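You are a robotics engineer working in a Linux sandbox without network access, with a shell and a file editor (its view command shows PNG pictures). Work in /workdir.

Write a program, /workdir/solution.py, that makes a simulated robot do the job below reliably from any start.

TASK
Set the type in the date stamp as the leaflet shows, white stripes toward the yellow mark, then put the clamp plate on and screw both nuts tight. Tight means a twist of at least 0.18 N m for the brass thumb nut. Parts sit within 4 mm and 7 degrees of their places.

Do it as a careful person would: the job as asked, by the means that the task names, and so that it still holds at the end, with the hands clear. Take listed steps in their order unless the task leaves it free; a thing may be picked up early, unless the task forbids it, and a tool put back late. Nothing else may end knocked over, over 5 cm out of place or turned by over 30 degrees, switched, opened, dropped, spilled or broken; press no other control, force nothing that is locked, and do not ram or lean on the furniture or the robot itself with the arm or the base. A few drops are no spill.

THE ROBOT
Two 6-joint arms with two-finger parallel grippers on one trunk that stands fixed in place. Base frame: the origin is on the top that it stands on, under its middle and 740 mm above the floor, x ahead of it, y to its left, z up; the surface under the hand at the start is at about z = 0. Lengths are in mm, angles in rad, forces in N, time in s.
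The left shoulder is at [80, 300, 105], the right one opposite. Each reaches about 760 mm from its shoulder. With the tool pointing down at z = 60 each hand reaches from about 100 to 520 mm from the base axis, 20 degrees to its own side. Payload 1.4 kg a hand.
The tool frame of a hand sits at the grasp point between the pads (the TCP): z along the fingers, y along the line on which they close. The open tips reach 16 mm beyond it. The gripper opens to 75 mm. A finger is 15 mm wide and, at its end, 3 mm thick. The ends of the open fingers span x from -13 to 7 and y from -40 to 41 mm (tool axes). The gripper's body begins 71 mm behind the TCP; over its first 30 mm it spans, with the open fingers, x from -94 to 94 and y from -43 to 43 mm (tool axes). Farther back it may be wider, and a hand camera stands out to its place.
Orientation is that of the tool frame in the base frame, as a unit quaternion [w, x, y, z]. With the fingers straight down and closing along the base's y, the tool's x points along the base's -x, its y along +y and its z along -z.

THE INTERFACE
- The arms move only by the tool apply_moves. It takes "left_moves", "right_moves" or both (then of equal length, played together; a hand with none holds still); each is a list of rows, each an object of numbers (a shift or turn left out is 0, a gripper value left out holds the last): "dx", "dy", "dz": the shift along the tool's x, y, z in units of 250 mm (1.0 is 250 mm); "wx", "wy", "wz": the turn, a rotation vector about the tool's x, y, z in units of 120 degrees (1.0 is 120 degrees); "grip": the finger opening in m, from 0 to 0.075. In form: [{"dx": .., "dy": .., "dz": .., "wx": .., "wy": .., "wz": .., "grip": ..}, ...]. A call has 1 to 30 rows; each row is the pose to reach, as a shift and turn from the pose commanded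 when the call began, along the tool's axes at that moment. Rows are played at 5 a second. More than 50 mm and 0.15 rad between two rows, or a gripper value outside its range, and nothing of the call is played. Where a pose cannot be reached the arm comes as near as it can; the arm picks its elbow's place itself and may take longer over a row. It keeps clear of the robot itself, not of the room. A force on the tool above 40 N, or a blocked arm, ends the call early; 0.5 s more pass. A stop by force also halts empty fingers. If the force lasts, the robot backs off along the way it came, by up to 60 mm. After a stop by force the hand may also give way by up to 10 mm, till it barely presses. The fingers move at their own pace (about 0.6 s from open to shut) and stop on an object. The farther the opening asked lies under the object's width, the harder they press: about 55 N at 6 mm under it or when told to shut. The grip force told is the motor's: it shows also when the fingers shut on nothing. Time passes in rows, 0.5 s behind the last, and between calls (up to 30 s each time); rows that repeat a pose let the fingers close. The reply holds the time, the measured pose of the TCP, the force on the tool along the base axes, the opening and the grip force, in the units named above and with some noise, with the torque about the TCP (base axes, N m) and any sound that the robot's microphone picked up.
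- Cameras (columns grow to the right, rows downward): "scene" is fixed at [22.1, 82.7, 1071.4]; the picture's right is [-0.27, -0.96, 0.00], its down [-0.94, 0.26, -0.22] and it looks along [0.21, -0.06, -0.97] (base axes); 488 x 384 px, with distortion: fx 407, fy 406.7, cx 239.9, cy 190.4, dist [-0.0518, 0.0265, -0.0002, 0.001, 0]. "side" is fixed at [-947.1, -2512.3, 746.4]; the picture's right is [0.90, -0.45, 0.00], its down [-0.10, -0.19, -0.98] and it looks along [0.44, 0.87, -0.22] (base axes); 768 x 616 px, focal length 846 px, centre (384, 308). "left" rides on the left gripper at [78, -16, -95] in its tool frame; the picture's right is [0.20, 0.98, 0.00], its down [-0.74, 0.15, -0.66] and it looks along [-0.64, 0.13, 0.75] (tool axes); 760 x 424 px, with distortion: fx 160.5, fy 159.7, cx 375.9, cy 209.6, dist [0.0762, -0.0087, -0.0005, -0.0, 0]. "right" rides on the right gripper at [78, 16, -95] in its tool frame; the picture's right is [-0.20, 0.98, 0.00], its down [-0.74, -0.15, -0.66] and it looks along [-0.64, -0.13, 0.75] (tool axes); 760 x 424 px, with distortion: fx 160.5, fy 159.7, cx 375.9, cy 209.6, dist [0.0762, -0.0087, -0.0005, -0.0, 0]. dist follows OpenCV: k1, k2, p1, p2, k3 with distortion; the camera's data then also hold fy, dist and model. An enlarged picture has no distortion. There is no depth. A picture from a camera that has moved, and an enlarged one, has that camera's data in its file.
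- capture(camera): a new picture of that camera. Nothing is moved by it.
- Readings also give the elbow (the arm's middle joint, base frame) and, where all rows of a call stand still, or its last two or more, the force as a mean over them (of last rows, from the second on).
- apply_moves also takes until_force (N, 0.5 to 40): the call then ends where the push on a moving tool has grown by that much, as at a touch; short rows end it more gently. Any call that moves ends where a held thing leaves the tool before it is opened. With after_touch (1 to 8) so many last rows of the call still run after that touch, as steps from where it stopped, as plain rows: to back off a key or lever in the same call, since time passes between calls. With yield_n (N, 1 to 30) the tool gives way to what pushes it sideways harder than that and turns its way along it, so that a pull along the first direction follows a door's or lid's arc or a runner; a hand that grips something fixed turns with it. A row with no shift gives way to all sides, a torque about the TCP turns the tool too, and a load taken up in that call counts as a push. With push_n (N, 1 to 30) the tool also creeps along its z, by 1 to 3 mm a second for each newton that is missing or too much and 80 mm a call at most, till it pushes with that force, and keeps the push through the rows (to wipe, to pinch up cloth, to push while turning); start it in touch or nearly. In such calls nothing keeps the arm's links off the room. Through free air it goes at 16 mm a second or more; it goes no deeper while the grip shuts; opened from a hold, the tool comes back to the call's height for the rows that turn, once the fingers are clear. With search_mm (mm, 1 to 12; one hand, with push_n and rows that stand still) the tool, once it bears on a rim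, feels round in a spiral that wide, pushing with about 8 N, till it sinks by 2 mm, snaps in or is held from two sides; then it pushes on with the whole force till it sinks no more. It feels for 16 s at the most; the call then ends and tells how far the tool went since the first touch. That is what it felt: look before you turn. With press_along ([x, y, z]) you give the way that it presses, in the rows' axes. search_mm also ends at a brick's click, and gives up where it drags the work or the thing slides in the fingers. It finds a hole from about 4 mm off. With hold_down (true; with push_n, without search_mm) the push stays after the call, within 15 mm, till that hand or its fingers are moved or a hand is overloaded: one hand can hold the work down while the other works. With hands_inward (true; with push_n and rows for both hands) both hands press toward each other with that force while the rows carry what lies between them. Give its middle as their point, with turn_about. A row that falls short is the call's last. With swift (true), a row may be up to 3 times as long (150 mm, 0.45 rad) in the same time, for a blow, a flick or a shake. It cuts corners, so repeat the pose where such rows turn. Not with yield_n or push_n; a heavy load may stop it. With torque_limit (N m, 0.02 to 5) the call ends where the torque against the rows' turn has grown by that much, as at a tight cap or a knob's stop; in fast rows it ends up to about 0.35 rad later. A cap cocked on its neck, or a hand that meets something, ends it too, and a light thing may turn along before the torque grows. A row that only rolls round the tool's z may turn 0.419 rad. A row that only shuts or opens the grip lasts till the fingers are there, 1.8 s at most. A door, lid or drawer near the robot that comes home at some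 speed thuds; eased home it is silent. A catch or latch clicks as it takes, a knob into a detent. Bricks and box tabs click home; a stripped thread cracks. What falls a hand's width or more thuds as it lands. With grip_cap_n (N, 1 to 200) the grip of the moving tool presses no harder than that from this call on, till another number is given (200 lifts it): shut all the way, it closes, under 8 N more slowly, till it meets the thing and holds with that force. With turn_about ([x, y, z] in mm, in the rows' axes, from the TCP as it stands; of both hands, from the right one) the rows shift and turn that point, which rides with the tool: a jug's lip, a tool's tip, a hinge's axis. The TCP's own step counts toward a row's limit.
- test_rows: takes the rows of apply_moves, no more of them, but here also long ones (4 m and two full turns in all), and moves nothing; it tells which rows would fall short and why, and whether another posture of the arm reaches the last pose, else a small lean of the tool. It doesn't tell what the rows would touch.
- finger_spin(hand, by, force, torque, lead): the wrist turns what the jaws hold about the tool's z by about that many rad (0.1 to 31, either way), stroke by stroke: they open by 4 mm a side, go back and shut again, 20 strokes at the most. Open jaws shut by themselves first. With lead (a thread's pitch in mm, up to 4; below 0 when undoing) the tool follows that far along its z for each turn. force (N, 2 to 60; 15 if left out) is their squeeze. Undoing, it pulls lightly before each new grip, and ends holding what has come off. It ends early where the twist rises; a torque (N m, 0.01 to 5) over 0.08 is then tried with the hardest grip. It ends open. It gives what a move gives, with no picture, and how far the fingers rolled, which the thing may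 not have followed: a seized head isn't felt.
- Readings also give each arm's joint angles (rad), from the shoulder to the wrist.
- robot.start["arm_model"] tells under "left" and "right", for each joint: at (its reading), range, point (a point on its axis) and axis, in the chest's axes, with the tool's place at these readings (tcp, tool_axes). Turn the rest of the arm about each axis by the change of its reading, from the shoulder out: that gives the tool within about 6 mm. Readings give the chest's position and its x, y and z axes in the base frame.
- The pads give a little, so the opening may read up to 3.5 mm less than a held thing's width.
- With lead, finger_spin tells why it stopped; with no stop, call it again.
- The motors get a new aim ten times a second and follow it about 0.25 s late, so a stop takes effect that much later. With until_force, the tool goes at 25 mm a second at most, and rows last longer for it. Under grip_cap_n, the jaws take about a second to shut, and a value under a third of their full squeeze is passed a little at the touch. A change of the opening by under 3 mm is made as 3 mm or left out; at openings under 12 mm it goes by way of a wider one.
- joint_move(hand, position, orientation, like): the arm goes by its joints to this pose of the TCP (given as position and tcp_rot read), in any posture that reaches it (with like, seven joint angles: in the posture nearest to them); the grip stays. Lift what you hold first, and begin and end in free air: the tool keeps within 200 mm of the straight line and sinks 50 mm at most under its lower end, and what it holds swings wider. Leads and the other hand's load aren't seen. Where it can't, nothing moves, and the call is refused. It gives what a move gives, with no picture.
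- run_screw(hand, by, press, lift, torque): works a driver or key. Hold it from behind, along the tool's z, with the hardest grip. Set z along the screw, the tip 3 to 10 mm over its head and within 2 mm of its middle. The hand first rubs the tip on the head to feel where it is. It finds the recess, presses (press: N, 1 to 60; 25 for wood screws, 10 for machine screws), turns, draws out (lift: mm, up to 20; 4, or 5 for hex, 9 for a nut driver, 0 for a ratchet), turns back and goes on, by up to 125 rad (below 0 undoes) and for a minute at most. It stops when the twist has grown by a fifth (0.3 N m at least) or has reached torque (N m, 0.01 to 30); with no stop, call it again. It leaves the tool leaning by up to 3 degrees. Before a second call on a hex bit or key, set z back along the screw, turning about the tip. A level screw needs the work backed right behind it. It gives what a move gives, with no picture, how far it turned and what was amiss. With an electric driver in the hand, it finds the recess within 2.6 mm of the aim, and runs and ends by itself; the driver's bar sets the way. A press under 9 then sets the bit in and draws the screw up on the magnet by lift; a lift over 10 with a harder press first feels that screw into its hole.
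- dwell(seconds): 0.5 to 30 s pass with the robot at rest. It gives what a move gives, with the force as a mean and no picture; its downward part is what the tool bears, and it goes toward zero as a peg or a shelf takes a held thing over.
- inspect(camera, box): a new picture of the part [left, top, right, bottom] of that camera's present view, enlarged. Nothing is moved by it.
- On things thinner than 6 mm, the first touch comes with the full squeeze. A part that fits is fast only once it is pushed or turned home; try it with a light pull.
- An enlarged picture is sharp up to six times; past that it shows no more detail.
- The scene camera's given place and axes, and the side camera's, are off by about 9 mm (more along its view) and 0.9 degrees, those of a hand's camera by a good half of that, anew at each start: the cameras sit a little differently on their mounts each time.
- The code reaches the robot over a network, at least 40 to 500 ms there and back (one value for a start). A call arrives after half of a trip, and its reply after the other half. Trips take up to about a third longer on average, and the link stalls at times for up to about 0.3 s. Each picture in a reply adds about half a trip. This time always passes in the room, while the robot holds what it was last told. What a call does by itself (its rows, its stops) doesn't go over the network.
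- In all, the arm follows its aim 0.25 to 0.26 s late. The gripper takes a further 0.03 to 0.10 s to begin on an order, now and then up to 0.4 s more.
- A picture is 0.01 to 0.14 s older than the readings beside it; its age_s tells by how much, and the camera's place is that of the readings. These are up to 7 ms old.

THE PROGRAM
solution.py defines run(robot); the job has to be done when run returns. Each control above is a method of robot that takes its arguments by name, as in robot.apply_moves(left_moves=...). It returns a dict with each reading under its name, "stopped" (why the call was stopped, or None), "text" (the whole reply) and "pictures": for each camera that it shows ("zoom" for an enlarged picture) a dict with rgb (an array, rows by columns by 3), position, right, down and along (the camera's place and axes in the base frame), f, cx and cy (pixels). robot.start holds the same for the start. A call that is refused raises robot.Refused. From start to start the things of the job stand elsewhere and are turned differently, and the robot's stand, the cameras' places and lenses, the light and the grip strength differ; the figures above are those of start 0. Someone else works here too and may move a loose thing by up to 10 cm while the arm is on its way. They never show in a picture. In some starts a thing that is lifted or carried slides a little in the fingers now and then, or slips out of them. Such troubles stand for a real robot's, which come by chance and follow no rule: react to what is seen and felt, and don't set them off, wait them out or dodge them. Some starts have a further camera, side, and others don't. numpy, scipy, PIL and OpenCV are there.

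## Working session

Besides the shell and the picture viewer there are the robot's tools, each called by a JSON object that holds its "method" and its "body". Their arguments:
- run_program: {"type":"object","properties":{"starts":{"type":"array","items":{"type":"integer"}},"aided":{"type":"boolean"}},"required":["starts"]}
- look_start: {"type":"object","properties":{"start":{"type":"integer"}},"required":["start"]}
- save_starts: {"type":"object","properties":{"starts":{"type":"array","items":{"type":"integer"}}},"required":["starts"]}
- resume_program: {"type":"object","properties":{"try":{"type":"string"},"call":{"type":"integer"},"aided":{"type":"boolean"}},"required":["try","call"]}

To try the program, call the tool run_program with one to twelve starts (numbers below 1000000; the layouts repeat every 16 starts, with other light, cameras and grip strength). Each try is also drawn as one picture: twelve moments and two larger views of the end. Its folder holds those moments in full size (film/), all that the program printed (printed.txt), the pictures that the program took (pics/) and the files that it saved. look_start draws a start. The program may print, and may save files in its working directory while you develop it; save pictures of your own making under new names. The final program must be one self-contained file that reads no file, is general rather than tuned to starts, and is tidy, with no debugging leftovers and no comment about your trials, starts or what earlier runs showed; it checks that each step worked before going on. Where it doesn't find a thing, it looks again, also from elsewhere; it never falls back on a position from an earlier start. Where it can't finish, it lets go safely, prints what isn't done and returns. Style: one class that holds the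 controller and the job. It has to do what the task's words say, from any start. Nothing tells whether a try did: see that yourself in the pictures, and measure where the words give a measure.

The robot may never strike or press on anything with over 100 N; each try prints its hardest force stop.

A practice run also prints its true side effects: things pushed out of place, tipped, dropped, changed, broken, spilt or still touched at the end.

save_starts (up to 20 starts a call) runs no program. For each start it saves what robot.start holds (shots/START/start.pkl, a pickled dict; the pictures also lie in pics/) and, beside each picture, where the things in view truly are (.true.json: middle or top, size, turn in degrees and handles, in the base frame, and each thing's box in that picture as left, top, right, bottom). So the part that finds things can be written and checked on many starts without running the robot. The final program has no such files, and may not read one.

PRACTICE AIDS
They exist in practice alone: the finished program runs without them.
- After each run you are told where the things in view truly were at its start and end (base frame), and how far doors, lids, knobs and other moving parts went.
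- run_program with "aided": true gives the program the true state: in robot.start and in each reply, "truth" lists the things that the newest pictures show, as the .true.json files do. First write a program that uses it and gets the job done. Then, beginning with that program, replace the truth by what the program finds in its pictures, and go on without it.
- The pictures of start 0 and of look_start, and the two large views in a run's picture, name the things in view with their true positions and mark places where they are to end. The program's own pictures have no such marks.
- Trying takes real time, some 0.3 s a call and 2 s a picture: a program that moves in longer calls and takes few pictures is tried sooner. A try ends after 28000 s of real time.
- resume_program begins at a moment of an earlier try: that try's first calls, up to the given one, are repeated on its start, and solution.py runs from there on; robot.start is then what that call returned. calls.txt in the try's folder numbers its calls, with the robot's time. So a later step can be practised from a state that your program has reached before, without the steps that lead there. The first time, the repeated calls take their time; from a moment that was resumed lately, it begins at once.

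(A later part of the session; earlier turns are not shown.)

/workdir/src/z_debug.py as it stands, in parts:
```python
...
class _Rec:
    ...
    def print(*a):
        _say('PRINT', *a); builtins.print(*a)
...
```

```bash
cd /workdir && cp solution.py snap/final_080.py && sed -n 1,130p solution.py && grep -n -i "debug\|trial\|start 0\|earlier run\|pickle\|open(\|imwrite\|truth" solution.py
```

```text
"""Set the type in the date stamp, put the clamp plate on and screw both nuts tight.

One Kalman filter holds the poses of the parts together with the errors of the cameras and of the
joint readings; it is fed by fitting the parts' outlines to enlarged pictures.  A small planner
chooses hand and grasp, and sets a part down to take it anew where no single grasp will do.
Lengths are in mm, angles in rad, and poses are 4 x 4 matrices.
"""
import itertools
from types import SimpleNamespace as Record

import cv2
import numpy as np
from numpy.linalg import inv, norm
from scipy.spatial import ConvexHull
from scipy.spatial.transform import Rotation

X, Y, Z = np.eye(3)
SAME = np.eye(4)


# ---------------------------------------------------------------------------------- geometry

def pose(shift=(0, 0, 0), turn=(0, 0, 0)):
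    result = np.eye(4)
    result[:3, :3] = cv2.Rodrigues(np.array(turn, float))[0]
    result[:3, 3] = shift
    return result


def moved(frame, step):
    """The frame after a step (shift, rotation vector) along its own axes."""
    return frame @ pose(step[:3], step[3:])


def between(first, second):
    """The step that takes one frame to another."""
    change = inv(first) @ second
    return np.r_[change[:3, 3], Rotation.from_matrix(change[:3, :3]).as_rotvec()]


def adjoint(local):
    """The matrix that turns a small step of a frame into that of a frame riding on it."""
    result = np.kron(np.eye(2), local[:3, :3].T)
    result[:3, 3:] = local[:3, :3].T @ np.cross(local[:3, 3], np.eye(3))
    return result


def carry(frame, points):
    return np.asarray(points) @ np.swapaxes(frame[..., :3, :3], -1, -2) + frame[..., None, :3, 3]


def unit(vectors):
    return vectors / norm(vectors, axis=-1, keepdims=True)


def spins(count):
    return np.array([pose(turn=2 * np.pi * k / count * Z) for k in range(count)])


def box(xs, ys, zs):
    return np.array(list(itertools.product(xs, ys, zs)), float)


def rectangle(xs, ys, z):
    return box(xs, ys, [z])[[0, 1, 3, 2]]


def ring(radius, height, count=24):
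    return carry(spins(count), [[radius, 0, height]])[:, 0]


def apart(centres, radii, other_centres, other_radii):
    """The least distance between two groups of spheres, for one such pair or many."""
    distances = norm(centres[..., :, None, :] - other_centres[..., None, :, :], axis=-1)
    return (distances - radii[:, None] - other_radii).min((-1, -2))


def outside(obstacles, centres, radii):
    """How far groups of spheres stay out of solids that are given as (planes, margin)."""
    points = np.c_[centres.reshape(-1, 3), np.ones(centres.size // 3)].T.astype(np.float32)
    room = np.min([(planes.astype(np.float32) @ points).max(0) - margin
                   for planes, margin in obstacles], 0)
    return (room.reshape(centres.shape[:-1]) - radii).min(-1)


def solid(points):
    """The planes (outward normal, offset) that bound the convex hull of the points."""
    return np.unique(ConvexHull(points).equations.round(5), axis=0)


def entry(planes, eye, points, margin=0.0):
    """Where rays from the eye enter a solid: 1 at the points, infinite where they miss it."""
    gap = margin - planes @ np.r_[eye, 1]
    rate = (points - eye) @ planes[:, :3].T + 1e-9
    first = np.where(rate < 0, gap / rate, 0).max(-1)
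    last = np.where(rate > 0, gap / rate, np.inf).min(-1)
    return np.where(first < last, first, np.inf)


# --------------------------------------------------------------------------------- the robot

UPPER_ARM, FOREARM, WRIST, HAND, OFFSET = 264.0, (245.0, 0.0, 60.0), 73.95, 166.3, 44.0
LINKS = [((0, 0, 0), Z), ((20, 0, 0), Y), ((0, 0, UPPER_ARM), Y), (FOREARM, Y),
         ((WRIST, 0, 0), Z), ((0, 0, 0), X)]
FLANGE = pose((HAND, 0, -OFFSET), np.pi / 2 * Y)
DOWN = pose(turn=np.pi * Y)
JOINT_ZERO = np.array([0, 0, np.pi / 2, 0, np.pi / 2, 0])
JOINT_SIGNS = {"left": (-1, 1, 1, 1, 1, -1), "right": (1, 1, 1, 1, -1, 1)}
# First guess of reading minus command for falling and for rising joints; refined as the arm moves.
JOINT_LAG = 1e-3 * np.array([[4, 13, 11, 9, 7, 6], [-4, -9, -9, -7, -6, -6]])
FOLDED, RAISED = np.array([[0, -0.35, 0.32, 1.25, 0, 0], [0, -0.35, -0.35, 1.3, 0, 0]])
# A finger's cross sections: z, least and greatest x, thickness.
FINGER = [(16, -5.5, 5.1, 2.9), (13.6, -8.3, 5.15, 3.3), (-9, -25.7, 5.7, 7), (-50, -58, 10, 21),
          (-71, -90, 10, 21)]
# The mast between the arms leans back from its foot and bears a head.
MAST = [np.vstack([ring(50, 0, 12), ring(50, 55, 12), ring(36, 90, 12)]),
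        np.vstack([ring(20, 90, 8), ring(20, 545, 8) - 180 * X]),
        np.vstack([ring(20, 545, 8) - 180 * X, box((-200, -80), (-40, 40), (625, 710))])]
BASE_PLATE = box((-37, 37), (-101, 101), (-105, -93))
# How far the robot keeps a hand from the spheres of an upper arm, from the elbow down to the foot.
GUARDS = np.array([0, 0, 0, 0, 8, 34, 20])
# Stretches of the list of spheres that cover an arm from its fingertips to its foot.
GRIPPER_PART, WRIST_PART, UPPER_PART = slice(-16), slice(-16, -13), slice(-7, None)
MOVING_PART, FIXED_PART = slice(-2), slice(-2, None)


def arm_frames(base, joints):
    """The frames of the six joints and of the tool, for one posture or many."""
    joints = np.asarray(joints)
    frames = [base]
910:        trials = []
917:                trials.append((fit.support - 0.1 * misfit - unlikely, part, place, fit))
918:        if not trials:
920:        _, part, place, fit = max(trials, key=lambda trial: trial[0])
992:        trials = []
998:                trials.append((guess, fit))
999:        if trials:
1000:            self.accept_guess(part, view, *max(trials, key=lambda trial: trial[1].support))
1204:        for trial in range(600):
1206:            if trial < 40 or trial % 4 == 0:
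1207:                plain = trial < len(heights)
1208:                height = heights[trial] if plain else self.random.uniform(0, 120, 2)
1210:                stops[1:3] += (scatter[0] + scatter[1:3] / 2) * (0 if plain else min(trial / 40, 2))
1224:            if best.cost < trial / 10:
```

{"method": "run_program", "body": {"starts": [272,273,274,275,276,277,278,279,280,281,282,283], "aided": false}}

```text
start 272: the program ran to its end; ended at 819 s after 624 calls; force stops 0; side effects: none; picture: runs/080_start272/film.png
truly, at the start (base frame, mm): type holder middle [228.0, -118.0, 24.0], turned 6.0 degrees; red word block middle [346.0, 195.0, 17.0], turned -168.0 degrees; red day block middle [154.0, -296.0, 17.0], turned -116.0 degrees; red month block middle [467.0, 222.0, 17.0], turned -11.0 degrees; red year block middle [442.0, -394.0, 17.0], turned 132.0 degrees; blue word block middle [388.0, -358.0, 17.0], turned 81.0 degrees; blue day block middle [137.0, -32.0, 17.0], turned 34.0 degrees; blue month block middle [208.0, -363.0, 17.0], turned -119.0 degrees; blue year block middle [339.0, 28.0, 17.0], turned -135.0 degrees; clamp plate middle [427.0, -133.0, 4.0], turned -85.0 degrees; brass thumb nut middle [239.0, -22.0, 7.0], turned 37.0 degrees; brass thumb nut middle [299.0, -377.0, 7.0], turned 62.0 degrees; date stamp leaflet middle [603.0, -245.0, 133.0], turned -89.0 degrees
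truly, at the end (base frame, mm): type holder middle [228.0, -118.0, 24.0], turned 5.0 degrees; red word block middle [267.0, -100.0, 37.0], turned 5.0 degrees; red day block middle [235.0, -103.0, 37.0], turned 5.0 degrees; red month block middle [211.0, -105.0, 37.0], turned 5.0 degrees; red year block middle [180.0, -108.0, 37.0], turned 5.0 degrees; blue word block middle [270.0, -129.0, 37.0], turned 5.0 degrees; blue day block middle [238.0, -132.0, 37.0], turned 5.0 degrees; blue month block middle [214.0, -135.0, 37.0], turned 5.0 degrees; blue year block middle [182.0, -138.0, 37.0], turned 5.0 degrees; clamp plate middle [227.0, -119.0, 34.0], turned -174.0 degrees; brass thumb nut middle [332.0, -109.0, 45.0], turned 9.0 degrees; brass thumb nut middle [125.0, -128.0, 45.0], turned -132.0 degrees; date stamp leaflet middle [603.0, -245.0, 133.0], turned -89.0 degrees
Trouble: the right arm stopped short.
The type is set and both nuts are tight.

start 273: the program ran to its end; ended at 888 s after 586 calls; force stops 0; side effects: none; picture: runs/080_start273/film.png
truly, at the start (base frame, mm): type holder middle [214.0, -59.0, 24.0], turned -4.0 degrees; red word block middle [299.0, -159.0, 17.0], turned -122.0 degrees; red day block middle [301.0, -211.0, 17.0], turned -173.0 degrees; red month block middle [359.0, 27.0, 17.0], turned -131.0 degrees; red year block middle [393.0, -255.0, 17.0], turned -23.0 degrees; blue word block middle [424.0, -343.0, 17.0], turned -167.0 degrees; blue day block middle [206.0, 204.0, 17.0], turned -26.0 degrees; blue month block middle [306.0, -273.0, 17.0], turned -3.0 degrees; blue year block middle [152.0, 58.0, 17.0], turned -90.0 degrees; clamp plate middle [452.0, 30.0, 4.0], turned -103.0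 degrees; brass thumb nut middle [351.0, 209.0, 7.0], turned 105.0 degrees; brass thumb nut middle [352.0, -181.0, 7.0], turned -179.0 degrees; date stamp leaflet middle [629.0, -50.0, 133.0], turned -90.0 degrees
truly, at the end (base frame, mm): type holder middle [214.0, -59.0, 24.0], turned -4.0 degrees; red word block middle [256.0, -47.0, 37.0], turned -4.0 degrees; red day block middle [223.0, -45.0, 37.0], turned -4.0 degrees; red month block middle [200.0, -43.0, 37.0], turned -4.0 degrees; red year block middle [168.0, -41.0, 37.0], turned -4.0 degrees; blue word block middle [254.0, -77.0, 37.0], turned -4.0 degrees; blue day block middle [221.0, -74.0, 37.0], turned -4.0 degrees; blue month block middle [198.0, -73.0, 37.0], turned -4.0 degrees; blue year block middle [166.0, -71.0, 37.0], turned -4.0 degrees; clamp plate middle [214.0, -60.0, 34.0], turned 176.0 degrees; brass thumb nut middle [111.0, -53.0, 45.0], turned 36.0 degrees; brass thumb nut middle [318.0, -66.0, 45.0], turned -169.0 degrees; date stamp leaflet middle [629.0, -50.0, 133.0], turned -90.0 degrees
Trouble: the red year block isn't where it was.
Trouble: the blue year block isn't where it was.
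The type is set and both nuts are tight.

start 274: the program ran to its end; ended at 800 s after 556 calls; force stops 0; side effects: none; picture: runs/080_start274/film.png
truly, at the start (base frame, mm): type holder middle [317.0, 164.0, 24.0], turned -137.0 degrees; red word block middle [428.0, 401.0, 17.0], turned -67.0 degrees; red day block middle [276.0, -31.0, 17.0], turned 98.0 degrees; red month block middle [245.0, 226.0, 17.0], turned 117.0 degrees; red year block middle [78.0, -110.0, 17.0], turned 161.0 degrees; blue word block middle [157.0, 34.0, 17.0], turned -109.0 degrees; blue day block middle [675.0, 311.0, 17.0], turned -40.0 degrees; blue month block middle [242.0, -106.0, 17.0], turned -16.0 degrees; blue year block middle [549.0, 342.0, 17.0], turned -140.0 degrees; clamp plate middle [405.0, 80.0, 4.0], turned 65.0 degrees; brass thumb nut middle [482.0, 258.0, 7.0], turned 69.0 degrees; brass thumb nut middle [86.0, -37.0, 7.0], turned 28.0 degrees; date stamp leaflet middle [528.0, -63.0, 133.0], turned -133.0 degrees
truly, at the end (base frame, mm): type holder middle [317.0, 164.0, 24.0], turned -137.0 degrees; red word block middle [297.0, 124.0, 37.0], turned -137.0 degrees; red day block middle [321.0, 146.0, 37.0], turned -137.0 degrees; red month block middle [338.0, 162.0, 37.0], turned -137.0 degrees; red year block middle [361.0, 184.0, 37.0], turned -137.0 degrees; blue word block middle [277.0, 146.0, 37.0], turned -137.0 degrees; blue day block middle [301.0, 169.0, 37.0], turned -137.0 degrees; blue month block middle [318.0, 185.0, 37.0], turned -137.0 degrees; blue year block middle [341.0, 206.0, 37.0], turned -137.0 degrees; clamp plate middle [316.0, 163.0, 34.0], turned 43.0 degrees; brass thumb nut middle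 [241.0, 92.0, 45.0], turned -145.0 degrees; brass thumb nut middle [393.0, 235.0, 45.0], turned 96.0 degrees; date stamp leaflet middle [528.0, -63.0, 133.0], turned -133.0 degrees
Trouble: nut 2 didn't take the thread.
The type is set and both nuts are tight.

start 275: the program ran to its end; ended at 985 s after 637 calls; force stops 0; side effects: none; picture: runs/080_start275/film.png
truly, at the start (base frame, mm): type holder middle [297.0, 127.0, 24.0], turned 99.0 degrees; red word block middle [583.0, -64.0, 17.0], turned -137.0 degrees; red day block middle [127.0, 75.0, 17.0], turned -154.0 degrees; red month block middle [505.0, -55.0, 17.0], turned -148.0 degrees; red year block middle [486.0, -5.0, 17.0], turned 143.0 degrees; blue word block middle [468.0, 103.0, 17.0], turned 99.0 degrees; blue day block middle [331.0, -36.0, 17.0], turned 157.0 degrees; blue month block middle [33.0, 81.0, 17.0], turned 108.0 degrees; blue year block middle [676.0, 32.0, 17.0], turned 144.0 degrees; clamp plate middle [345.0, -118.0, 4.0], turned 175.0 degrees; brass thumb nut middle [524.0, -174.0, 7.0], turned -98.0 degrees; brass thumb nut middle [-7.0, -152.0, 7.0], turned -97.0 degrees; date stamp leaflet middle [374.0, -349.0, 133.0], turned -179.0 degrees
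truly, at the end (base frame, mm): type holder middle [297.0, 126.0, 24.0], turned 99.0 degrees; red word block middle [275.0, 165.0, 37.0], turned 99.0 degrees; red day block middle [280.0, 133.0, 37.0], turned 99.0 degrees; red month block middle [284.0, 110.0, 37.0], turned 99.0 degrees; red year block middle [289.0, 78.0, 37.0], turned 99.0 degrees; blue word block middle [304.0, 171.0, 37.0], turned 99.0 degrees; blue day block middle [309.0, 138.0, 37.0], turned 99.0 degrees; blue month block middle [313.0, 115.0, 37.0], turned 99.0 degrees; blue year block middle [318.0, 84.0, 37.0], turned 99.0 degrees; clamp plate middle [296.0, 127.0, 34.0], turned 99.0 degrees; brass thumb nut middle [313.0, 24.0, 45.0], turned 9.0 degrees; brass thumb nut middle [280.0, 229.0, 45.0], turned -36.0 degrees; date stamp leaflet middle [374.0, -349.0, 133.0], turned -179.0 degrees
Trouble: there is no room to take the nut 1.
The type is set and both nuts are tight.

start 276: the program ran to its end; ended at 872 s after 554 calls; force stops 0; side effects: none; picture: runs/080_start276/film.png
truly, at the start (base frame, mm): type holder middle [300.0, 200.0, 24.0], turned -141.0 degrees; red word block middle [495.0, 552.0, 17.0], turned 70.0 degrees; red day block middle [80.0, 54.0, 17.0], turned -46.0 degrees; red month block middle [543.0, 298.0, 17.0], turned -178.0 degrees; red year block middle [213.0, -67.0, 17.0], turned 87.0 degrees; blue word block middle [263.0, -110.0, 17.0], turned 85.0 degrees; blue day block middle [484.0, 333.0, 17.0], turned -57.0 degrees; blue month block middle [69.0, -141.0, 17.0], turned 86.0 degrees; blue year block middle [474.0, 488.0, 17.0], turned 127.0 degrees; clamp plate middle [412.0, 177.0, 4.0], turned -139.0 degrees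; brass thumb nut middle [420.0, 434.0, 7.0], turned 153.0 degrees; brass thumb nut middle [239.0, 300.0, 7.0], turned 22.0 degrees; date stamp leaflet middle [546.0, 69.0, 133.0], turned -134.0 degrees
truly, at the end (base frame, mm): type holder middle [300.0, 200.0, 24.0], turned -141.0 degrees; red word block middle [279.0, 163.0, 37.0], turned -141.0 degrees; red day block middle [304.0, 183.0, 37.0], turned -141.0 degrees; red month block middle [322.0, 198.0, 37.0], turned -141.0 degrees; red year block middle [347.0, 218.0, 37.0], turned -141.0 degrees; blue word block middle [258.0, 185.0, 37.0], turned -141.0 degrees; blue day block middle [283.0, 205.0, 37.0], turned -141.0 degrees; blue month block middle [302.0, 220.0, 37.0], turned -141.0 degrees; blue year block middle [326.0, 240.0, 37.0], turned -141.0 degrees; clamp plate middle [299.0, 200.0, 34.0], turned -141.0 degrees; brass thumb nut middle [220.0, 134.0, 45.0], turned 79.0 degrees; brass thumb nut middle [381.0, 265.0, 45.0], turned 100.0 degrees; date stamp leaflet middle [546.0, 69.0, 133.0], turned -134.0 degrees
Trouble: the red day block isn't where it was.
Trouble: the blue day block wasn't gripped as planned.
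The type is set and both nuts are tight.

start 277: the program ran to its end; ended at 962 s after 592 calls; force stops 0; side effects: none; picture: runs/080_start277/film.png
truly, at the start (base frame, mm): type holder middle [145.0, 49.0, 24.0], turned 69.0 degrees; red word block middle [302.0, 163.0, 17.0], turned -30.0 degrees; red day block middle [393.0, -324.0, 17.0], turned 100.0 degrees; red month block middle [425.0, 335.0, 17.0], turned 104.0 degrees; red year block middle [491.0, -83.0, 17.0], turned -75.0 degrees; blue word block middle [486.0, -335.0, 17.0], turned 98.0 degrees; blue day block middle [542.0, 203.0, 17.0], turned -84.0 degrees; blue month block middle [226.0, -338.0, 17.0], turned 18.0 degrees; blue year block middle [467.0, 41.0, 17.0], turned -121.0 degrees; clamp plate middle [387.0, -96.0, 4.0], turned -84.0 degrees; brass thumb nut middle [259.0, -53.0, 7.0], turned 19.0 degrees; brass thumb nut middle [148.0, -290.0, 7.0], turned -140.0 degrees; date stamp leaflet middle [629.0, -50.0, 133.0], turned -90.0 degrees
truly, at the end (base frame, mm): type holder middle [146.0, 49.0, 24.0], turned 69.0 degrees; red word block middle [146.0, 93.0, 37.0], turned 69.0 degrees; red day block middle [134.0, 62.0, 37.0], turned 69.0 degrees; red month block middle [126.0, 40.0, 37.0], turned 70.0 degrees; red year block middle [115.0, 10.0, 37.0], turned 70.0 degrees; blue word block middle [173.0, 82.0, 37.0], turned 70.0 degrees; blue day block middle [162.0, 52.0, 37.0], turned 69.0 degrees; blue month block middle [154.0, 30.0, 37.0], turned 69.0 degrees; blue year block middle [143.0, 0.0, 37.0], turned 70.0 degrees; clamp plate middle [145.0, 49.0, 34.0], turned -110.0 degrees; brass thumb nut middle [182.0, 147.0, 45.0],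 turned -136.0 degrees; brass thumb nut middle [109.0, -48.0, 45.0], turned -95.0 degrees; date stamp leaflet middle [629.0, -50.0, 133.0], turned -90.0 degrees
Trouble: the red month block isn't where it was.
The type is set and both nuts are tight.

start 278: the program ran to its end; ended at 887 s after 591 calls; force stops 0; side effects: none; picture: runs/080_start278/film.png
truly, at the start (base frame, mm): type holder middle [248.0, 78.0, 24.0], turned -135.0 degrees; red word block middle [310.0, 304.0, 17.0], turned 148.0 degrees; red day block middle [123.0, -77.0, 17.0], turned -58.0 degrees; red month block middle [505.0, 307.0, 17.0], turned -94.0 degrees; red year block middle [279.0, -194.0, 17.0], turned -2.0 degrees; blue word block middle [128.0, 206.0, 17.0], turned 62.0 degrees; blue day block middle [217.0, 162.0, 17.0], turned -175.0 degrees; blue month block middle [294.0, -53.0, 17.0], turned 17.0 degrees; blue year block middle [533.0, 264.0, 17.0], turned -99.0 degrees; clamp plate middle [390.0, 77.0, 4.0], turned -146.0 degrees; brass thumb nut middle [424.0, 445.0, 7.0], turned 110.0 degrees; brass thumb nut middle [101.0, -114.0, 7.0], turned 137.0 degrees; date stamp leaflet middle [499.0, -59.0, 133.0], turned -135.0 degrees
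truly, at the end (base frame, mm): type holder middle [248.0, 78.0, 24.0], turned -135.0 degrees; red word block middle [229.0, 39.0, 37.0], turned -135.0 degrees; red day block middle [252.0, 62.0, 37.0], turned -135.0 degrees; red month block middle [269.0, 78.0, 37.0], turned -135.0 degrees; red year block middle [292.0, 101.0, 37.0], turned -135.0 degrees; blue word block middle [208.0, 60.0, 37.0], turned -136.0 degrees; blue day block middle [231.0, 83.0, 37.0], turned -136.0 degrees; blue month block middle [248.0, 99.0, 37.0], turned -136.0 degrees; blue year block middle [271.0, 122.0, 37.0], turned -135.0 degrees; clamp plate middle [247.0, 78.0, 34.0], turned -135.0 degrees; brass thumb nut middle [322.0, 152.0, 45.0], turned 41.0 degrees; brass thumb nut middle [174.0, 5.0, 45.0], turned -128.0 degrees; date stamp leaflet middle [499.0, -59.0, 133.0], turned -135.0 degrees
Trouble: joint_move was refused: it found no way there; nothing moved.
The type is set and both nuts are tight.

start 279: the program ran to its end; ended at 1117 s after 710 calls; force stops 0; side effects: none; picture: runs/080_start279/film.png
truly, at the start (base frame, mm): type holder middle [383.0, -32.0, 24.0], turned -178.0 degrees; red word block middle [651.0, -168.0, 17.0], turned 151.0 degrees; red day block middle [194.0, -153.0, 17.0], turned -83.0 degrees; red month block middle [497.0, 130.0, 17.0], turned 163.0 degrees; red year block middle [91.0, 24.0, 17.0], turned 91.0 degrees; blue word block middle [304.0, -192.0, 17.0], turned -168.0 degrees; blue day block middle [317.0, 137.0, 17.0], turned 40.0 degrees; blue month block middle [-11.0, -107.0, 17.0], turned -124.0 degrees; blue year block middle [634.0, 89.0, 17.0], turned -45.0 degrees; clamp plate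 middle [414.0, -128.0, 4.0], turned -179.0 degrees; brass thumb nut middle [722.0, -10.0, 7.0], turned -40.0 degrees; brass thumb nut middle [206.0, -30.0, 7.0], turned 167.0 degrees; date stamp leaflet middle [382.0, -342.0, 133.0], turned -177.0 degrees
truly, at the end (base frame, mm): type holder middle [383.0, -31.0, 24.0], turned -178.0 degrees; red word block middle [342.0, -48.0, 37.0], turned -178.0 degrees; red day block middle [376.0, -46.0, 37.0], turned -178.0 degrees; red month block middle [400.0, -45.0, 37.0], turned -178.0 degrees; red year block middle [432.0, -44.0, 37.0], turned -178.0 degrees; blue word block middle [340.0, -18.0, 37.0], turned -178.0 degrees; blue day block middle [374.0, -17.0, 37.0], turned -178.0 degrees; blue month block middle [397.0, -16.0, 37.0], turned -178.0 degrees; blue year block middle [429.0, -15.0, 37.0], turned -178.0 degrees; clamp plate middle [383.0, -31.0, 34.0], turned -178.0 degrees; brass thumb nut middle [280.0, -35.0, 45.0], turned 151.0 degrees; brass thumb nut middle [487.0, -27.0, 45.0], turned 172.0 degrees; date stamp leaflet middle [382.0, -342.0, 133.0], turned -177.0 degrees
The type is set and both nuts are tight.

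start 280: the program ran to its end; ended at 913 s after 727 calls; force stops 0; side effects: none; picture: runs/080_start280/film.png
truly, at the start (base frame, mm): type holder middle [252.0, 220.0, 24.0], turned -178.0 degrees; red word block middle [345.0, 345.0, 17.0], turned -37.0 degrees; red day block middle [269.0, -150.0, 17.0], turned -23.0 degrees; red month block middle [339.0, 415.0, 17.0], turned 143.0 degrees; red year block middle [413.0, 317.0, 17.0], turned -19.0 degrees; blue word block middle [145.0, 26.0, 17.0], turned -90.0 degrees; blue day block middle [536.0, 379.0, 17.0], turned -167.0 degrees; blue month block middle [194.0, -31.0, 17.0], turned 152.0 degrees; blue year block middle [588.0, 426.0, 17.0], turned -28.0 degrees; clamp plate middle [441.0, 57.0, 4.0], turned 46.0 degrees; brass thumb nut middle [527.0, 290.0, 7.0], turned -5.0 degrees; brass thumb nut middle [293.0, 16.0, 7.0], turned -46.0 degrees; date stamp leaflet middle [551.0, -56.0, 133.0], turned -135.0 degrees
truly, at the end (base frame, mm): type holder middle [257.0, 205.0, 24.0], turned -179.0 degrees; red word block middle [215.0, 190.0, 37.0], turned -179.0 degrees; red day block middle [248.0, 190.0, 37.0], turned -179.0 degrees; red month block middle [271.0, 190.0, 37.0], turned -179.0 degrees; red year block middle [303.0, 191.0, 37.0], turned -179.0 degrees; blue word block middle [214.0, 220.0, 37.0], turned -179.0 degrees; blue day block middle [247.0, 220.0, 37.0], turned -179.0 degrees; blue month block middle [271.0, 220.0, 37.0], turned -179.0 degrees; blue year block middle [303.0, 221.0, 37.0], turned -179.0 degrees; clamp plate middle [256.0, 205.0, 34.0], turned -179.0 degrees; brass thumb nut middle [153.0, 204.0, 45.0], turned 20.0 degrees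; brass thumb nut middle [361.0, 207.0, 45.0], turned 176.0 degrees; date stamp leaflet middle [551.0, -56.0, 133.0], turned -135.0 degrees
Trouble: the left arm stopped short.
The type is set and both nuts are tight.

start 281: the program ran to its end; ended at 977 s after 652 calls; force stops 0; side effects: none; picture: runs/080_start281/film.png
truly, at the start (base frame, mm): type holder middle [239.0, 195.0, 24.0], turned 171.0 degrees; red word block middle [407.0, 290.0, 17.0], turned 118.0 degrees; red day block middle [516.0, 106.0, 17.0], turned -95.0 degrees; red month block middle [579.0, 315.0, 17.0], turned 27.0 degrees; red year block middle [307.0, -41.0, 17.0], turned -63.0 degrees; blue word block middle [145.0, -122.0, 17.0], turned -23.0 degrees; blue day block middle [445.0, 327.0, 17.0], turned 71.0 degrees; blue month block middle [272.0, -83.0, 17.0], turned 94.0 degrees; blue year block middle [660.0, 355.0, 17.0], turned -71.0 degrees; clamp plate middle [412.0, 111.0, 4.0], turned -127.0 degrees; brass thumb nut middle [522.0, 226.0, 7.0], turned 13.0 degrees; brass thumb nut middle [152.0, 52.0, 7.0], turned 21.0 degrees; date stamp leaflet middle [551.0, -56.0, 133.0], turned -135.0 degrees
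truly, at the end (base frame, mm): type holder middle [245.0, 173.0, 24.0], turned 169.0 degrees; red word block middle [202.0, 167.0, 37.0], turned 169.0 degrees; red day block middle [233.0, 160.0, 37.0], turned 169.0 degrees; red month block middle [257.0, 156.0, 37.0], turned 169.0 degrees; red year block middle [288.0, 150.0, 37.0], turned 169.0 degrees; blue word block middle [207.0, 196.0, 37.0], turned 169.0 degrees; blue day block middle [240.0, 190.0, 37.0], turned 169.0 degrees; blue month block middle [263.0, 185.0, 37.0], turned 169.0 degrees; blue year block middle [294.0, 179.0, 37.0], turned 169.0 degrees; clamp plate middle [245.0, 173.0, 34.0], turned -11.0 degrees; brass thumb nut middle [143.0, 193.0, 45.0], turned 140.0 degrees; brass thumb nut middle [347.0, 153.0, 45.0], turned -170.0 degrees; date stamp leaflet middle [551.0, -56.0, 133.0], turned -135.0 degrees
The type is set and both nuts are tight.

start 282: the program ran to its end; ended at 795 s after 533 calls; force stops 0; side effects: none; picture: runs/080_start282/film.png
truly, at the start (base frame, mm): type holder middle [264.0, 221.0, 24.0], turned 50.0 degrees; red word block middle [554.0, 233.0, 17.0], turned 2.0 degrees; red day block middle [304.0, 111.0, 17.0], turned 35.0 degrees; red month block middle [421.0, 265.0, 17.0], turned -147.0 degrees; red year block middle [382.0, 333.0, 17.0], turned 17.0 degrees; blue word block middle [214.0, 25.0, 17.0], turned 72.0 degrees; blue day block middle [605.0, 275.0, 17.0], turned 11.0 degrees; blue month block middle [162.0, 68.0, 17.0], turned -74.0 degrees; blue year block middle [478.0, 456.0, 17.0], turned 49.0 degrees; clamp plate middle [433.0, 122.0, 4.0], turned 41.0 degrees; brass thumb nut middle [444.0, 372.0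, 7.0], turned -178.0 degrees; brass thumb nut middle [172.0, -30.0, 7.0], turned 164.0 degrees; date stamp leaflet middle [506.0, -30.0, 133.0], turned -135.0 degrees
truly, at the end (base frame, mm): type holder middle [264.0, 221.0, 24.0], turned 50.0 degrees; red word block middle [279.0, 262.0, 37.0], turned 50.0 degrees; red day block middle [258.0, 237.0, 37.0], turned 50.0 degrees; red month block middle [243.0, 219.0, 37.0], turned 50.0 degrees; red year block middle [222.0, 195.0, 37.0], turned 50.0 degrees; blue word block middle [301.0, 243.0, 37.0], turned 50.0 degrees; blue day block middle [281.0, 218.0, 37.0], turned 50.0 degrees; blue month block middle [265.0, 200.0, 37.0], turned 50.0 degrees; blue year block middle [245.0, 175.0, 37.0], turned 50.0 degrees; clamp plate middle [263.0, 221.0, 34.0], turned -130.0 degrees; brass thumb nut middle [197.0, 141.0, 45.0], turned -47.0 degrees; brass thumb nut middle [331.0, 301.0, 45.0], turned -136.0 degrees; date stamp leaflet middle [506.0, -30.0, 133.0], turned -135.0 degrees
The type is set and both nuts are tight.

start 283: the program ran to its end; ended at 865 s after 648 calls; force stops 0; side effects: none; picture: runs/080_start283/film.png
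truly, at the start (base frame, mm): type holder middle [319.0, 165.0, 24.0], turned -91.0 degrees; red word block middle [299.0, 436.0, 17.0], turned -69.0 degrees; red day block middle [564.0, -104.0, 17.0], turned 165.0 degrees; red month block middle [350.0, 510.0, 17.0], turned 149.0 degrees; red year block middle [486.0, -47.0, 17.0], turned -132.0 degrees; blue word block middle [207.0, -209.0, 17.0], turned -113.0 degrees; blue day block middle [414.0, 340.0, 17.0], turned 74.0 degrees; blue month block middle [407.0, 8.0, 17.0], turned -143.0 degrees; blue year block middle [183.0, 207.0, 17.0], turned -14.0 degrees; clamp plate middle [417.0, 180.0, 4.0], turned 83.0 degrees; brass thumb nut middle [230.0, 123.0, 7.0], turned 42.0 degrees; brass thumb nut middle [493.0, 212.0, 7.0], turned 117.0 degrees; date stamp leaflet middle [629.0, 150.0, 133.0], turned -90.0 degrees
truly, at the end (base frame, mm): type holder middle [319.0, 165.0, 24.0], turned -91.0 degrees; red word block middle [333.0, 124.0, 37.0], turned -91.0 degrees; red day block middle [333.0, 157.0, 37.0], turned -91.0 degrees; red month block middle [334.0, 180.0, 37.0], turned -91.0 degrees; red year block middle [334.0, 212.0, 37.0], turned -91.0 degrees; blue word block middle [303.0, 124.0, 37.0], turned -92.0 degrees; blue day block middle [304.0, 157.0, 37.0], turned -91.0 degrees; blue month block middle [304.0, 181.0, 37.0], turned -91.0 degrees; blue year block middle [305.0, 213.0, 37.0], turned -91.0 degrees; clamp plate middle [318.0, 164.0, 34.0], turned -91.0 degrees; brass thumb nut middle [317.0, 61.0, 45.0], turned 35.0 degrees; brass thumb nut middle [321.0, 269.0, 45.0], turned -46.0 degrees; date stamp leaflet middle [629.0, 150.0, 133.0], turned -90.0 degrees
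Trouble: the red day block has been moved.
Trouble: the red day block isn't where it was.
Trouble: no way to handle the red day block was found.
The type is set and both nuts are tight.
```

```bash
cd /workdir && cmp solution.py snap/final_080.py && echo same && for s in $(seq 272 283); do echo -n "$s: "; ls -d runs/*_start$s | tr '\n' ' '; echo; done; ls runs/080_start272; cat runs/080_start272/printed.txt | head; tail -5 runs/080_start272/calls.txt | cut -c1-250; grep -n "torque" solution.py
```

```text
same
272: runs/080_start272 
273: runs/080_start273 
274: runs/080_start274 
275: runs/080_start275 
276: runs/080_start276 
277: runs/080_start277 
278: runs/080_start278 
279: runs/080_start279 
280: runs/080_start280 
281: runs/080_start281 
282: runs/080_start282 
283: runs/080_start283 
calls.txt
film
film.png
pics
printed.txt
solution.py
Trouble: the right arm stopped short.
The type is set and both nuts are tight.
620 814.9 s joint_move
621 816.3 s apply_moves
622 816.3 s inspect
623 816.5 s inspect
624 818.6 s apply_moves
188:# 0.18 asked, as the torque is reckoned from the motors.
1249:        """Command these joint readings, one a row; tells whether no torque limit ended the move."""
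1250:        twisting = "torque_limit" in options
2031:            if self.follow(arm, way, free=False, torque_limit=1 if careful else 0.25):
```

View /workdir/runs/080_start281/film.png

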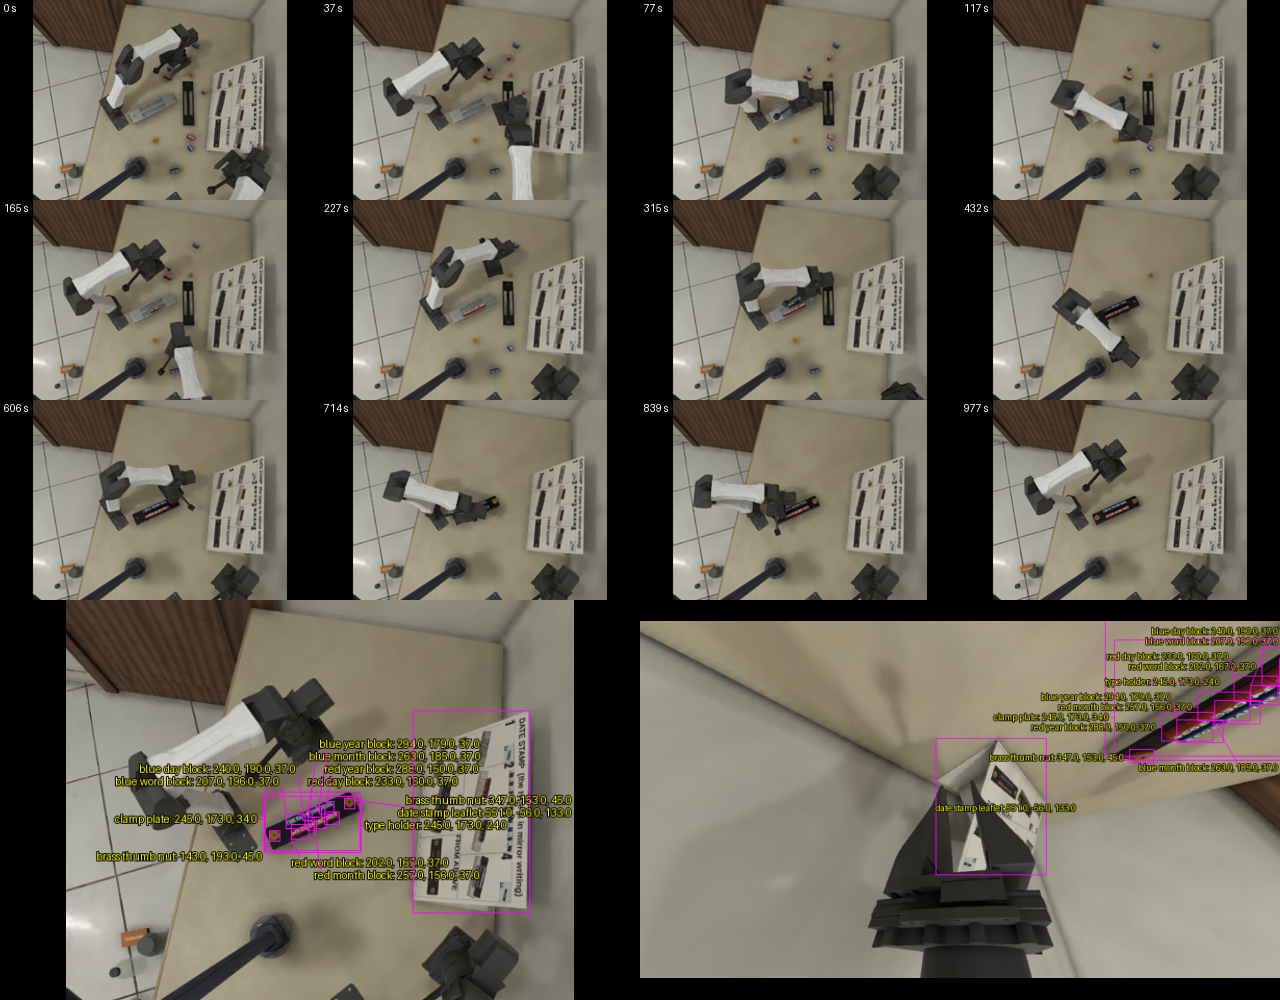

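```bash
cd /workdir && cat > /tmp/chk.py <<'E'
import numpy as np
D={
272:((228,-118,6),(228,-118,5),[(267,-100,5),(235,-103,5),(211,-105,5),(180,-108,5),(270,-129,5),(238,-132,5),(214,-135,5),(182,-138,5),(227,-119,-174),(332,-109,0),(125,-128,0)]),
273:((214,-59,-4),(214,-59,-4),[(256,-47,-4),(223,-45,-4),(200,-43,-4),(168,-41,-4),(254,-77,-4),(221,-74,-4),(198,-73,-4),(166,-71,-4),(214,-60,176),(111,-53,0),(318,-66,0)]),
274:((317,164,-137),(317,164,-137),[(297,124,-137),(321,146,-137),(338,162,-137),(361,184,-137),(277,146,-137),(301,169,-137),(318,185,-137),(341,206,-137),(316,163,43),(241,92,0),(393,235,0)]),
275:((297,127,99),(297,126,99),[(275,165,99),(280,133,99),(284,110,99),(289,78,99),(304,171,99),(309,138,99),(313,115,99),(318,84,99),(296,127,99),(313,24,0),(280,229,0)]),
276:((300,200,-141),(300,200,-141),[(279,163,-141),(304,183,-141),(322,198,-141),(347,218,-141),(258,185,-141),(283,205,-141),(302,220,-141),(326,240,-141),(299,200,-141),(220,134,0),(381,265,0)]),
277:((145,49,69),(146,49,69),[(146,93,69),(134,62,69),(126,40,70),(115,10,70),(173,82,70),(162,52,69),(154,30,69),(143,0,70),(145,49,-110),(182,147,0),(109,-48,0)]),
278:((248,78,-135),(248,78,-135),[(229,39,-135),(252,62,-135),(269,78,-135),(292,101,-135),(208,60,-136),(231,83,-136),(248,99,-136),(271,122,-135),(247,78,-135),(322,152,0),(174,5,0)]),
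279:((383,-32,-178),(383,-31,-178),[(342,-48,-178),(376,-46,-178),(400,-45,-178),(432,-44,-178),(340,-18,-178),(374,-17,-178),(397,-16,-178),(429,-15,-178),(383,-31,-178),(280,-35,0),(487,-27,0)]),
280:((252,220,-178),(257,205,-179),[(215,190,-179),(248,190,-179),(271,190,-179),(303,191,-179),(214,220,-179),(247,220,-179),(271,220,-179),(303,221,-179),(256,205,-179),(153,204,0),(361,207,0)]),
281:((239,195,171),(245,173,169),[(202,167,169),(233,160,169),(257,156,169),(288,150,169),(207,196,169),(240,190,169),(263,185,169),(294,179,169),(245,173,-11),(143,193,0),(347,153,0)]),
282:((264,221,50),(264,221,50),[(279,262,50),(258,237,50),(243,219,50),(222,195,50),(301,243,50),(281,218,50),(265,200,50),(245,175,50),(263,221,-130),(197,141,0),(331,301,0)]),
283:((319,165,-91),(319,165,-91),[(333,124,-91),(333,157,-91),(334,180,-91),(334,212,-91),(303,124,-92),(304,157,-91),(304,181,-91),(305,213,-91),(318,164,-91),(317,61,0),(321,269,0)]),
}
for s,(h0,h,P) in D.items():
    a=np.radians(h[2]);R=np.array([[np.cos(a),np.sin(a)],[-np.sin(a),np.cos(a)]])
    L=[R@(np.array(p[:2])-h[:2]) for p in P]
    print(s,'holder moved %2.0f'%np.hypot(h[0]-h0[0],h[1]-h0[1]),' '.join('(%.0f,%.0f)'%tuple(l) for l in L),'max turn',max(abs((p[2]-h[2]+180)%360-180) for p in P[:8]))
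E
python3 /tmp/chk.py; sed -n 178,210p solution.py; sed -n 1985,2075p solution.py
```

```text
272 holder moved  0 (40,15) (8,14) (-16,14) (-47,14) (41,-15) (9,-15) (-15,-16) (-48,-16) (-1,-1) (104,-0) (-103,-1) max turn 0
273 holder moved  0 (41,15) (8,15) (-15,15) (-47,15) (41,-15) (8,-14) (-15,-15) (-47,-15) (0,-1) (-103,-1) (104,0) max turn 0
274 holder moved  0 (42,16) (9,16) (-14,16) (-46,15) (42,-14) (8,-15) (-15,-15) (-46,-14) (1,0) (105,1) (-104,-0) max turn 0
275 holder moved  1 (42,16) (10,16) (-14,15) (-46,15) (43,-14) (10,-14) (-13,-14) (-45,-14) (1,1) (-103,0) (104,1) max turn 0
276 holder moved  0 (40,16) (8,16) (-16,15) (-48,16) (42,-15) (10,-15) (-14,-14) (-45,-15) (1,-1) (104,1) (-104,0) max turn 0
277 holder moved  1 (41,16) (8,16) (-16,15) (-48,15) (40,-13) (9,-14) (-15,-14) (-47,-15) (-0,1) (104,2) (-104,-0) max turn 1
278 holder moved  0 (41,14) (8,14) (-15,15) (-47,15) (41,-16) (8,-16) (-15,-15) (-47,-15) (1,-1) (-105,0) (104,-1) max turn 1
279 holder moved  1 (42,16) (8,15) (-17,15) (-49,15) (43,-14) (9,-14) (-15,-15) (-47,-14) (0,0) (103,0) (-104,-0) max turn 0
280 holder moved 16 (42,14) (9,15) (-14,15) (-46,15) (43,-16) (10,-15) (-14,-15) (-46,-15) (1,-0) (104,-1) (-104,-0) max turn 0
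281 holder moved 23 (41,14) (9,15) (-15,14) (-47,14) (42,-15) (8,-16) (-15,-15) (-47,-15) (0,0) (104,-0) (-104,0) max turn 0
282 holder moved  0 (41,15) (8,15) (-15,15) (-47,15) (41,-14) (9,-15) (-15,-14) (-47,-15) (-1,1) (-104,-0) (104,0) max turn 0
283 holder moved  0 (41,15) (8,14) (-15,15) (-47,14) (41,-15) (8,-15) (-16,-15) (-48,-15) (1,-1) (104,-0) (-104,0) max turn 1
    spheres += [(-OFFSET, 0, -128, 40), (10, -8 * side, -132, 16), (45, -12 * side, -118, 16),
                (80, -16 * side, -97, 20)]
    return np.array(spheres)


# --------------------------------------------------------------------------------- the parts

SLOT_FLOOR, HOLDER_TOP, STUD_TOP, STUD_X, SLOT_Y = 20.0, 30.0, 47.0, 104.0, 15.0
BLOCK_HEIGHT, PLATE_THICKNESS, NUT_HEIGHT = 33.0, 8.0, 14.0
# A nut takes the thread this high over the plate. The twist (N m) that it is given is twice the
# 0.18 asked, as the torque is reckoned from the motors.
THREAD_LENGTH, THREAD_PITCH, NUT_TWIST = 6.0, 1.0, 0.36
TURN_STEPS = 52    # strokes are planned in so many steps to the full turn
# The leaflet's steps: the red row away from the yellow mark, then the blue one, each from the
# left as seen from the mark.
ROWS = {"red": SLOT_Y, "blue": -SLOT_Y}
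BLOCK_LENGTHS = {"year": 36, "month": 28, "day": 19, "word": 46}
# The short blocks go in first, while there is room beside them for the fingers.
SETTING_ORDER = ("day", "month", "year", "word")
SMALL_PART_COLOURS = ("red", "blue", "brass")
# A part that was dropped may lie on other things: heights and tilts to try, and the added doubt.
PERCHES = [(0, 0 * X), (32, 0 * X), (50, 0 * X), (12, 0 * X), (28, -0.2 * Y), (28, 0.2 * Y),
           (16, -0.5 * X), (16, 0.5 * X), (28, -0.95 * X), (28, 0.95 * X)]
PERCH_DOUBT = np.array([6, 6, 10, 0.1, 0.1, 0.03])
# For each kind of edge: the mix of red, green and blue that drops across it from inside to
# outside (None where any change counts), how large a drop is a clear one as a share of the
# picture's brightness, and how much the edge has to say on whether a fit is right.
EDGE_KINDS = {"red": ((1, -1.15, 0), 0.15, 1), "blue": ((-1, 0, 1), 0.15, 1),
              "brass": ((0.5, 0.5, -1.25), 0.15, 0.15), "dark": ((-0.33, -0.33, -0.33), 0.25, 1),
              "hollow": ((-0.33, -0.33, -0.33), 0.07, 1), "rim": ((0.33, 0.33, 0.33), 0.1, 1),
              "steel": ((0.33, 0.33, 0.33), 0.15, 1), "face": (None, 0.12, 1),
              "bore": (None, 0.07, 2)}

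            self.follow(arm, [self.reach(arm, aim)], free=False)
            gone = (self.where(arm) - gripped)[:3, 3] * (1, 1, 0)
            holder.local = pose(gone) @ start
            if (gone - shift) @ unit(shift) > -2:
                break
        self.follow(arm, [self.posture(arm)], free=False)
        self.grip(arm, 75)
        self.rise(arm, 42)
        self.look_at_holder(arm)

    def widest_stroke(self, arms, place, grasps):
        """An arm, and its tool's poses on a nut at this place, that turn the nut far in one go."""
        best = Record(merit=0)
        spare = [self.holder, self.plate, *self.nuts]
        places = np.array([place, pose(36 * Z) @ place])
        for arm, grasp in itertools.product(arms, grasps):
            tools = inv(spins(TURN_STEPS)) @ grasp
            postures = arm_joints(arm.base, places[:, None] @ tools)
            free = self.leeway(arm, postures) > 0.07
            if free.any():
                room = self.clearance(arm, postures[free], 38, spare, loaded=False, alone=True)
                free[free] = room > 1
            lengths = [np.argmin(np.roll(free[0], -first)) for first in range(TURN_STEPS)] * free[1]
            first = np.argmax(lengths)
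            merit = lengths[first] * grasp[2, 2] ** 8
            if merit > best.merit:
                stroke = np.roll(tools, -first, 0)[:lengths[first]]
                best = Record(merit=merit, arm=arm, tools=stroke)
        if best.merit == 0 or len(best.tools) < 5:
            raise RuntimeError("there is no room to turn a nut")
        self.make_way(best.arm, arm_joints(best.arm.base, place @ best.tools[::5]))
        return best.arm, best.tools

    def turn_nut(self, arm, nut, tools, press):
        """One stroke with a light push, in small steps once the nut bears; tells if it is tight."""
        place = self.where(nut) if nut.parent is self.holder else self.where(arm) @ inv(tools[0])
        depths = press + THREAD_PITCH * np.arange(len(tools)) / TURN_STEPS
        sinking = np.array([pose(-depth * Z) for depth in depths])
        postures = self.subdivide(arm, self.reach(arm, sinking @ place @ tools), 50, 0.045)
        done = 0
        for _ in postures:
            careful = nut.small_steps > 0
            last = min(done + (1 if careful else 42), len(postures) - 1)
            if last == done:
                break
            way = postures[last:done:-3][::-1]
            if self.follow(arm, way, free=False, torque_limit=1 if careful else 0.25):
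                gain = arm.twist - np.median(nut.idle_twists)
                if gain > NUT_TWIST:
                    return True
                done, nut.small_steps = last, 8 if gain > 0.15 else nut.small_steps - 1
                if nut.small_steps < 0:
                    nut.idle_twists.append(arm.twist)
            elif careful:
                raise RuntimeError(f"the {arm.name} arm was stopped while turning {nut.name}")
            else:
                done, nut.small_steps = norm(postures - self.posture(arm), axis=1).argmin(), 8
        return False

    def start_nut(self, arm, seat):
        """Set a nut on its stud and give it a first turn; a light pull shows whether it took."""
        nut = arm.held
        place = self.where(self.holder) @ pose(THREAD_LENGTH * Z) @ seat
        tools = self.widest_stroke([arm], place, [inv(nut.local)])[1]
        seat = seat @ tools[0] @ nut.local
        stud = Record(name="stud", parent=self.holder, local=pose(seat[:3, 3] * (1, 1, 0)),
                      state=None, known=True, shape=stud_shape())
        back = -(seat @ inv(nut.local))[:3, 2]
        offset = self.hover(arm, seat, [44 * back])
        self.loosen(self.holder, (1, 1, 0, 0, 0, 0))
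        # If the stud doesn't show from any side, the plate's pose and the feel have to do.
        if not self.look(arm.name, stud) and len(nut.failures) < 3:
            raise RuntimeError("the stud isn't seen where it should be")
        self.glide(arm, self.over(arm, seat, *0.8 * offset), pace=6)
        self.look(arm.name, stud)
        self.glide(arm, self.over(arm, seat, z=13), pace=4)
        self.settle(arm, self.over(arm, seat, z=13), 0.5)
        sweeps = [(0, 4, 0), (4, 0, 0), (0, 7, 0), (7, 0, 0)]
        sunk = self.lower(arm, seat, [THREAD_LENGTH - 1], sweeps)
        nut.idle_twists, nut.small_steps, nut.unseen = [0.1], 0, 0
        try:
            self.turn_nut(arm, nut, tools[:TURN_STEPS // 2 + 1], 1.5)
        except RuntimeError as trouble:
            if not sunk:
                raise
            print(f"The first turn ended early: {trouble}.")
        low = self.where(arm)
        self.rise(arm, 6)
        if self.where(arm)[2, 3] > low[2, 3] + 3.5:
            raise RuntimeError(f"{nut.name} didn't take the thread")
        self.glide(arm, low, pace=3, free=False)
```

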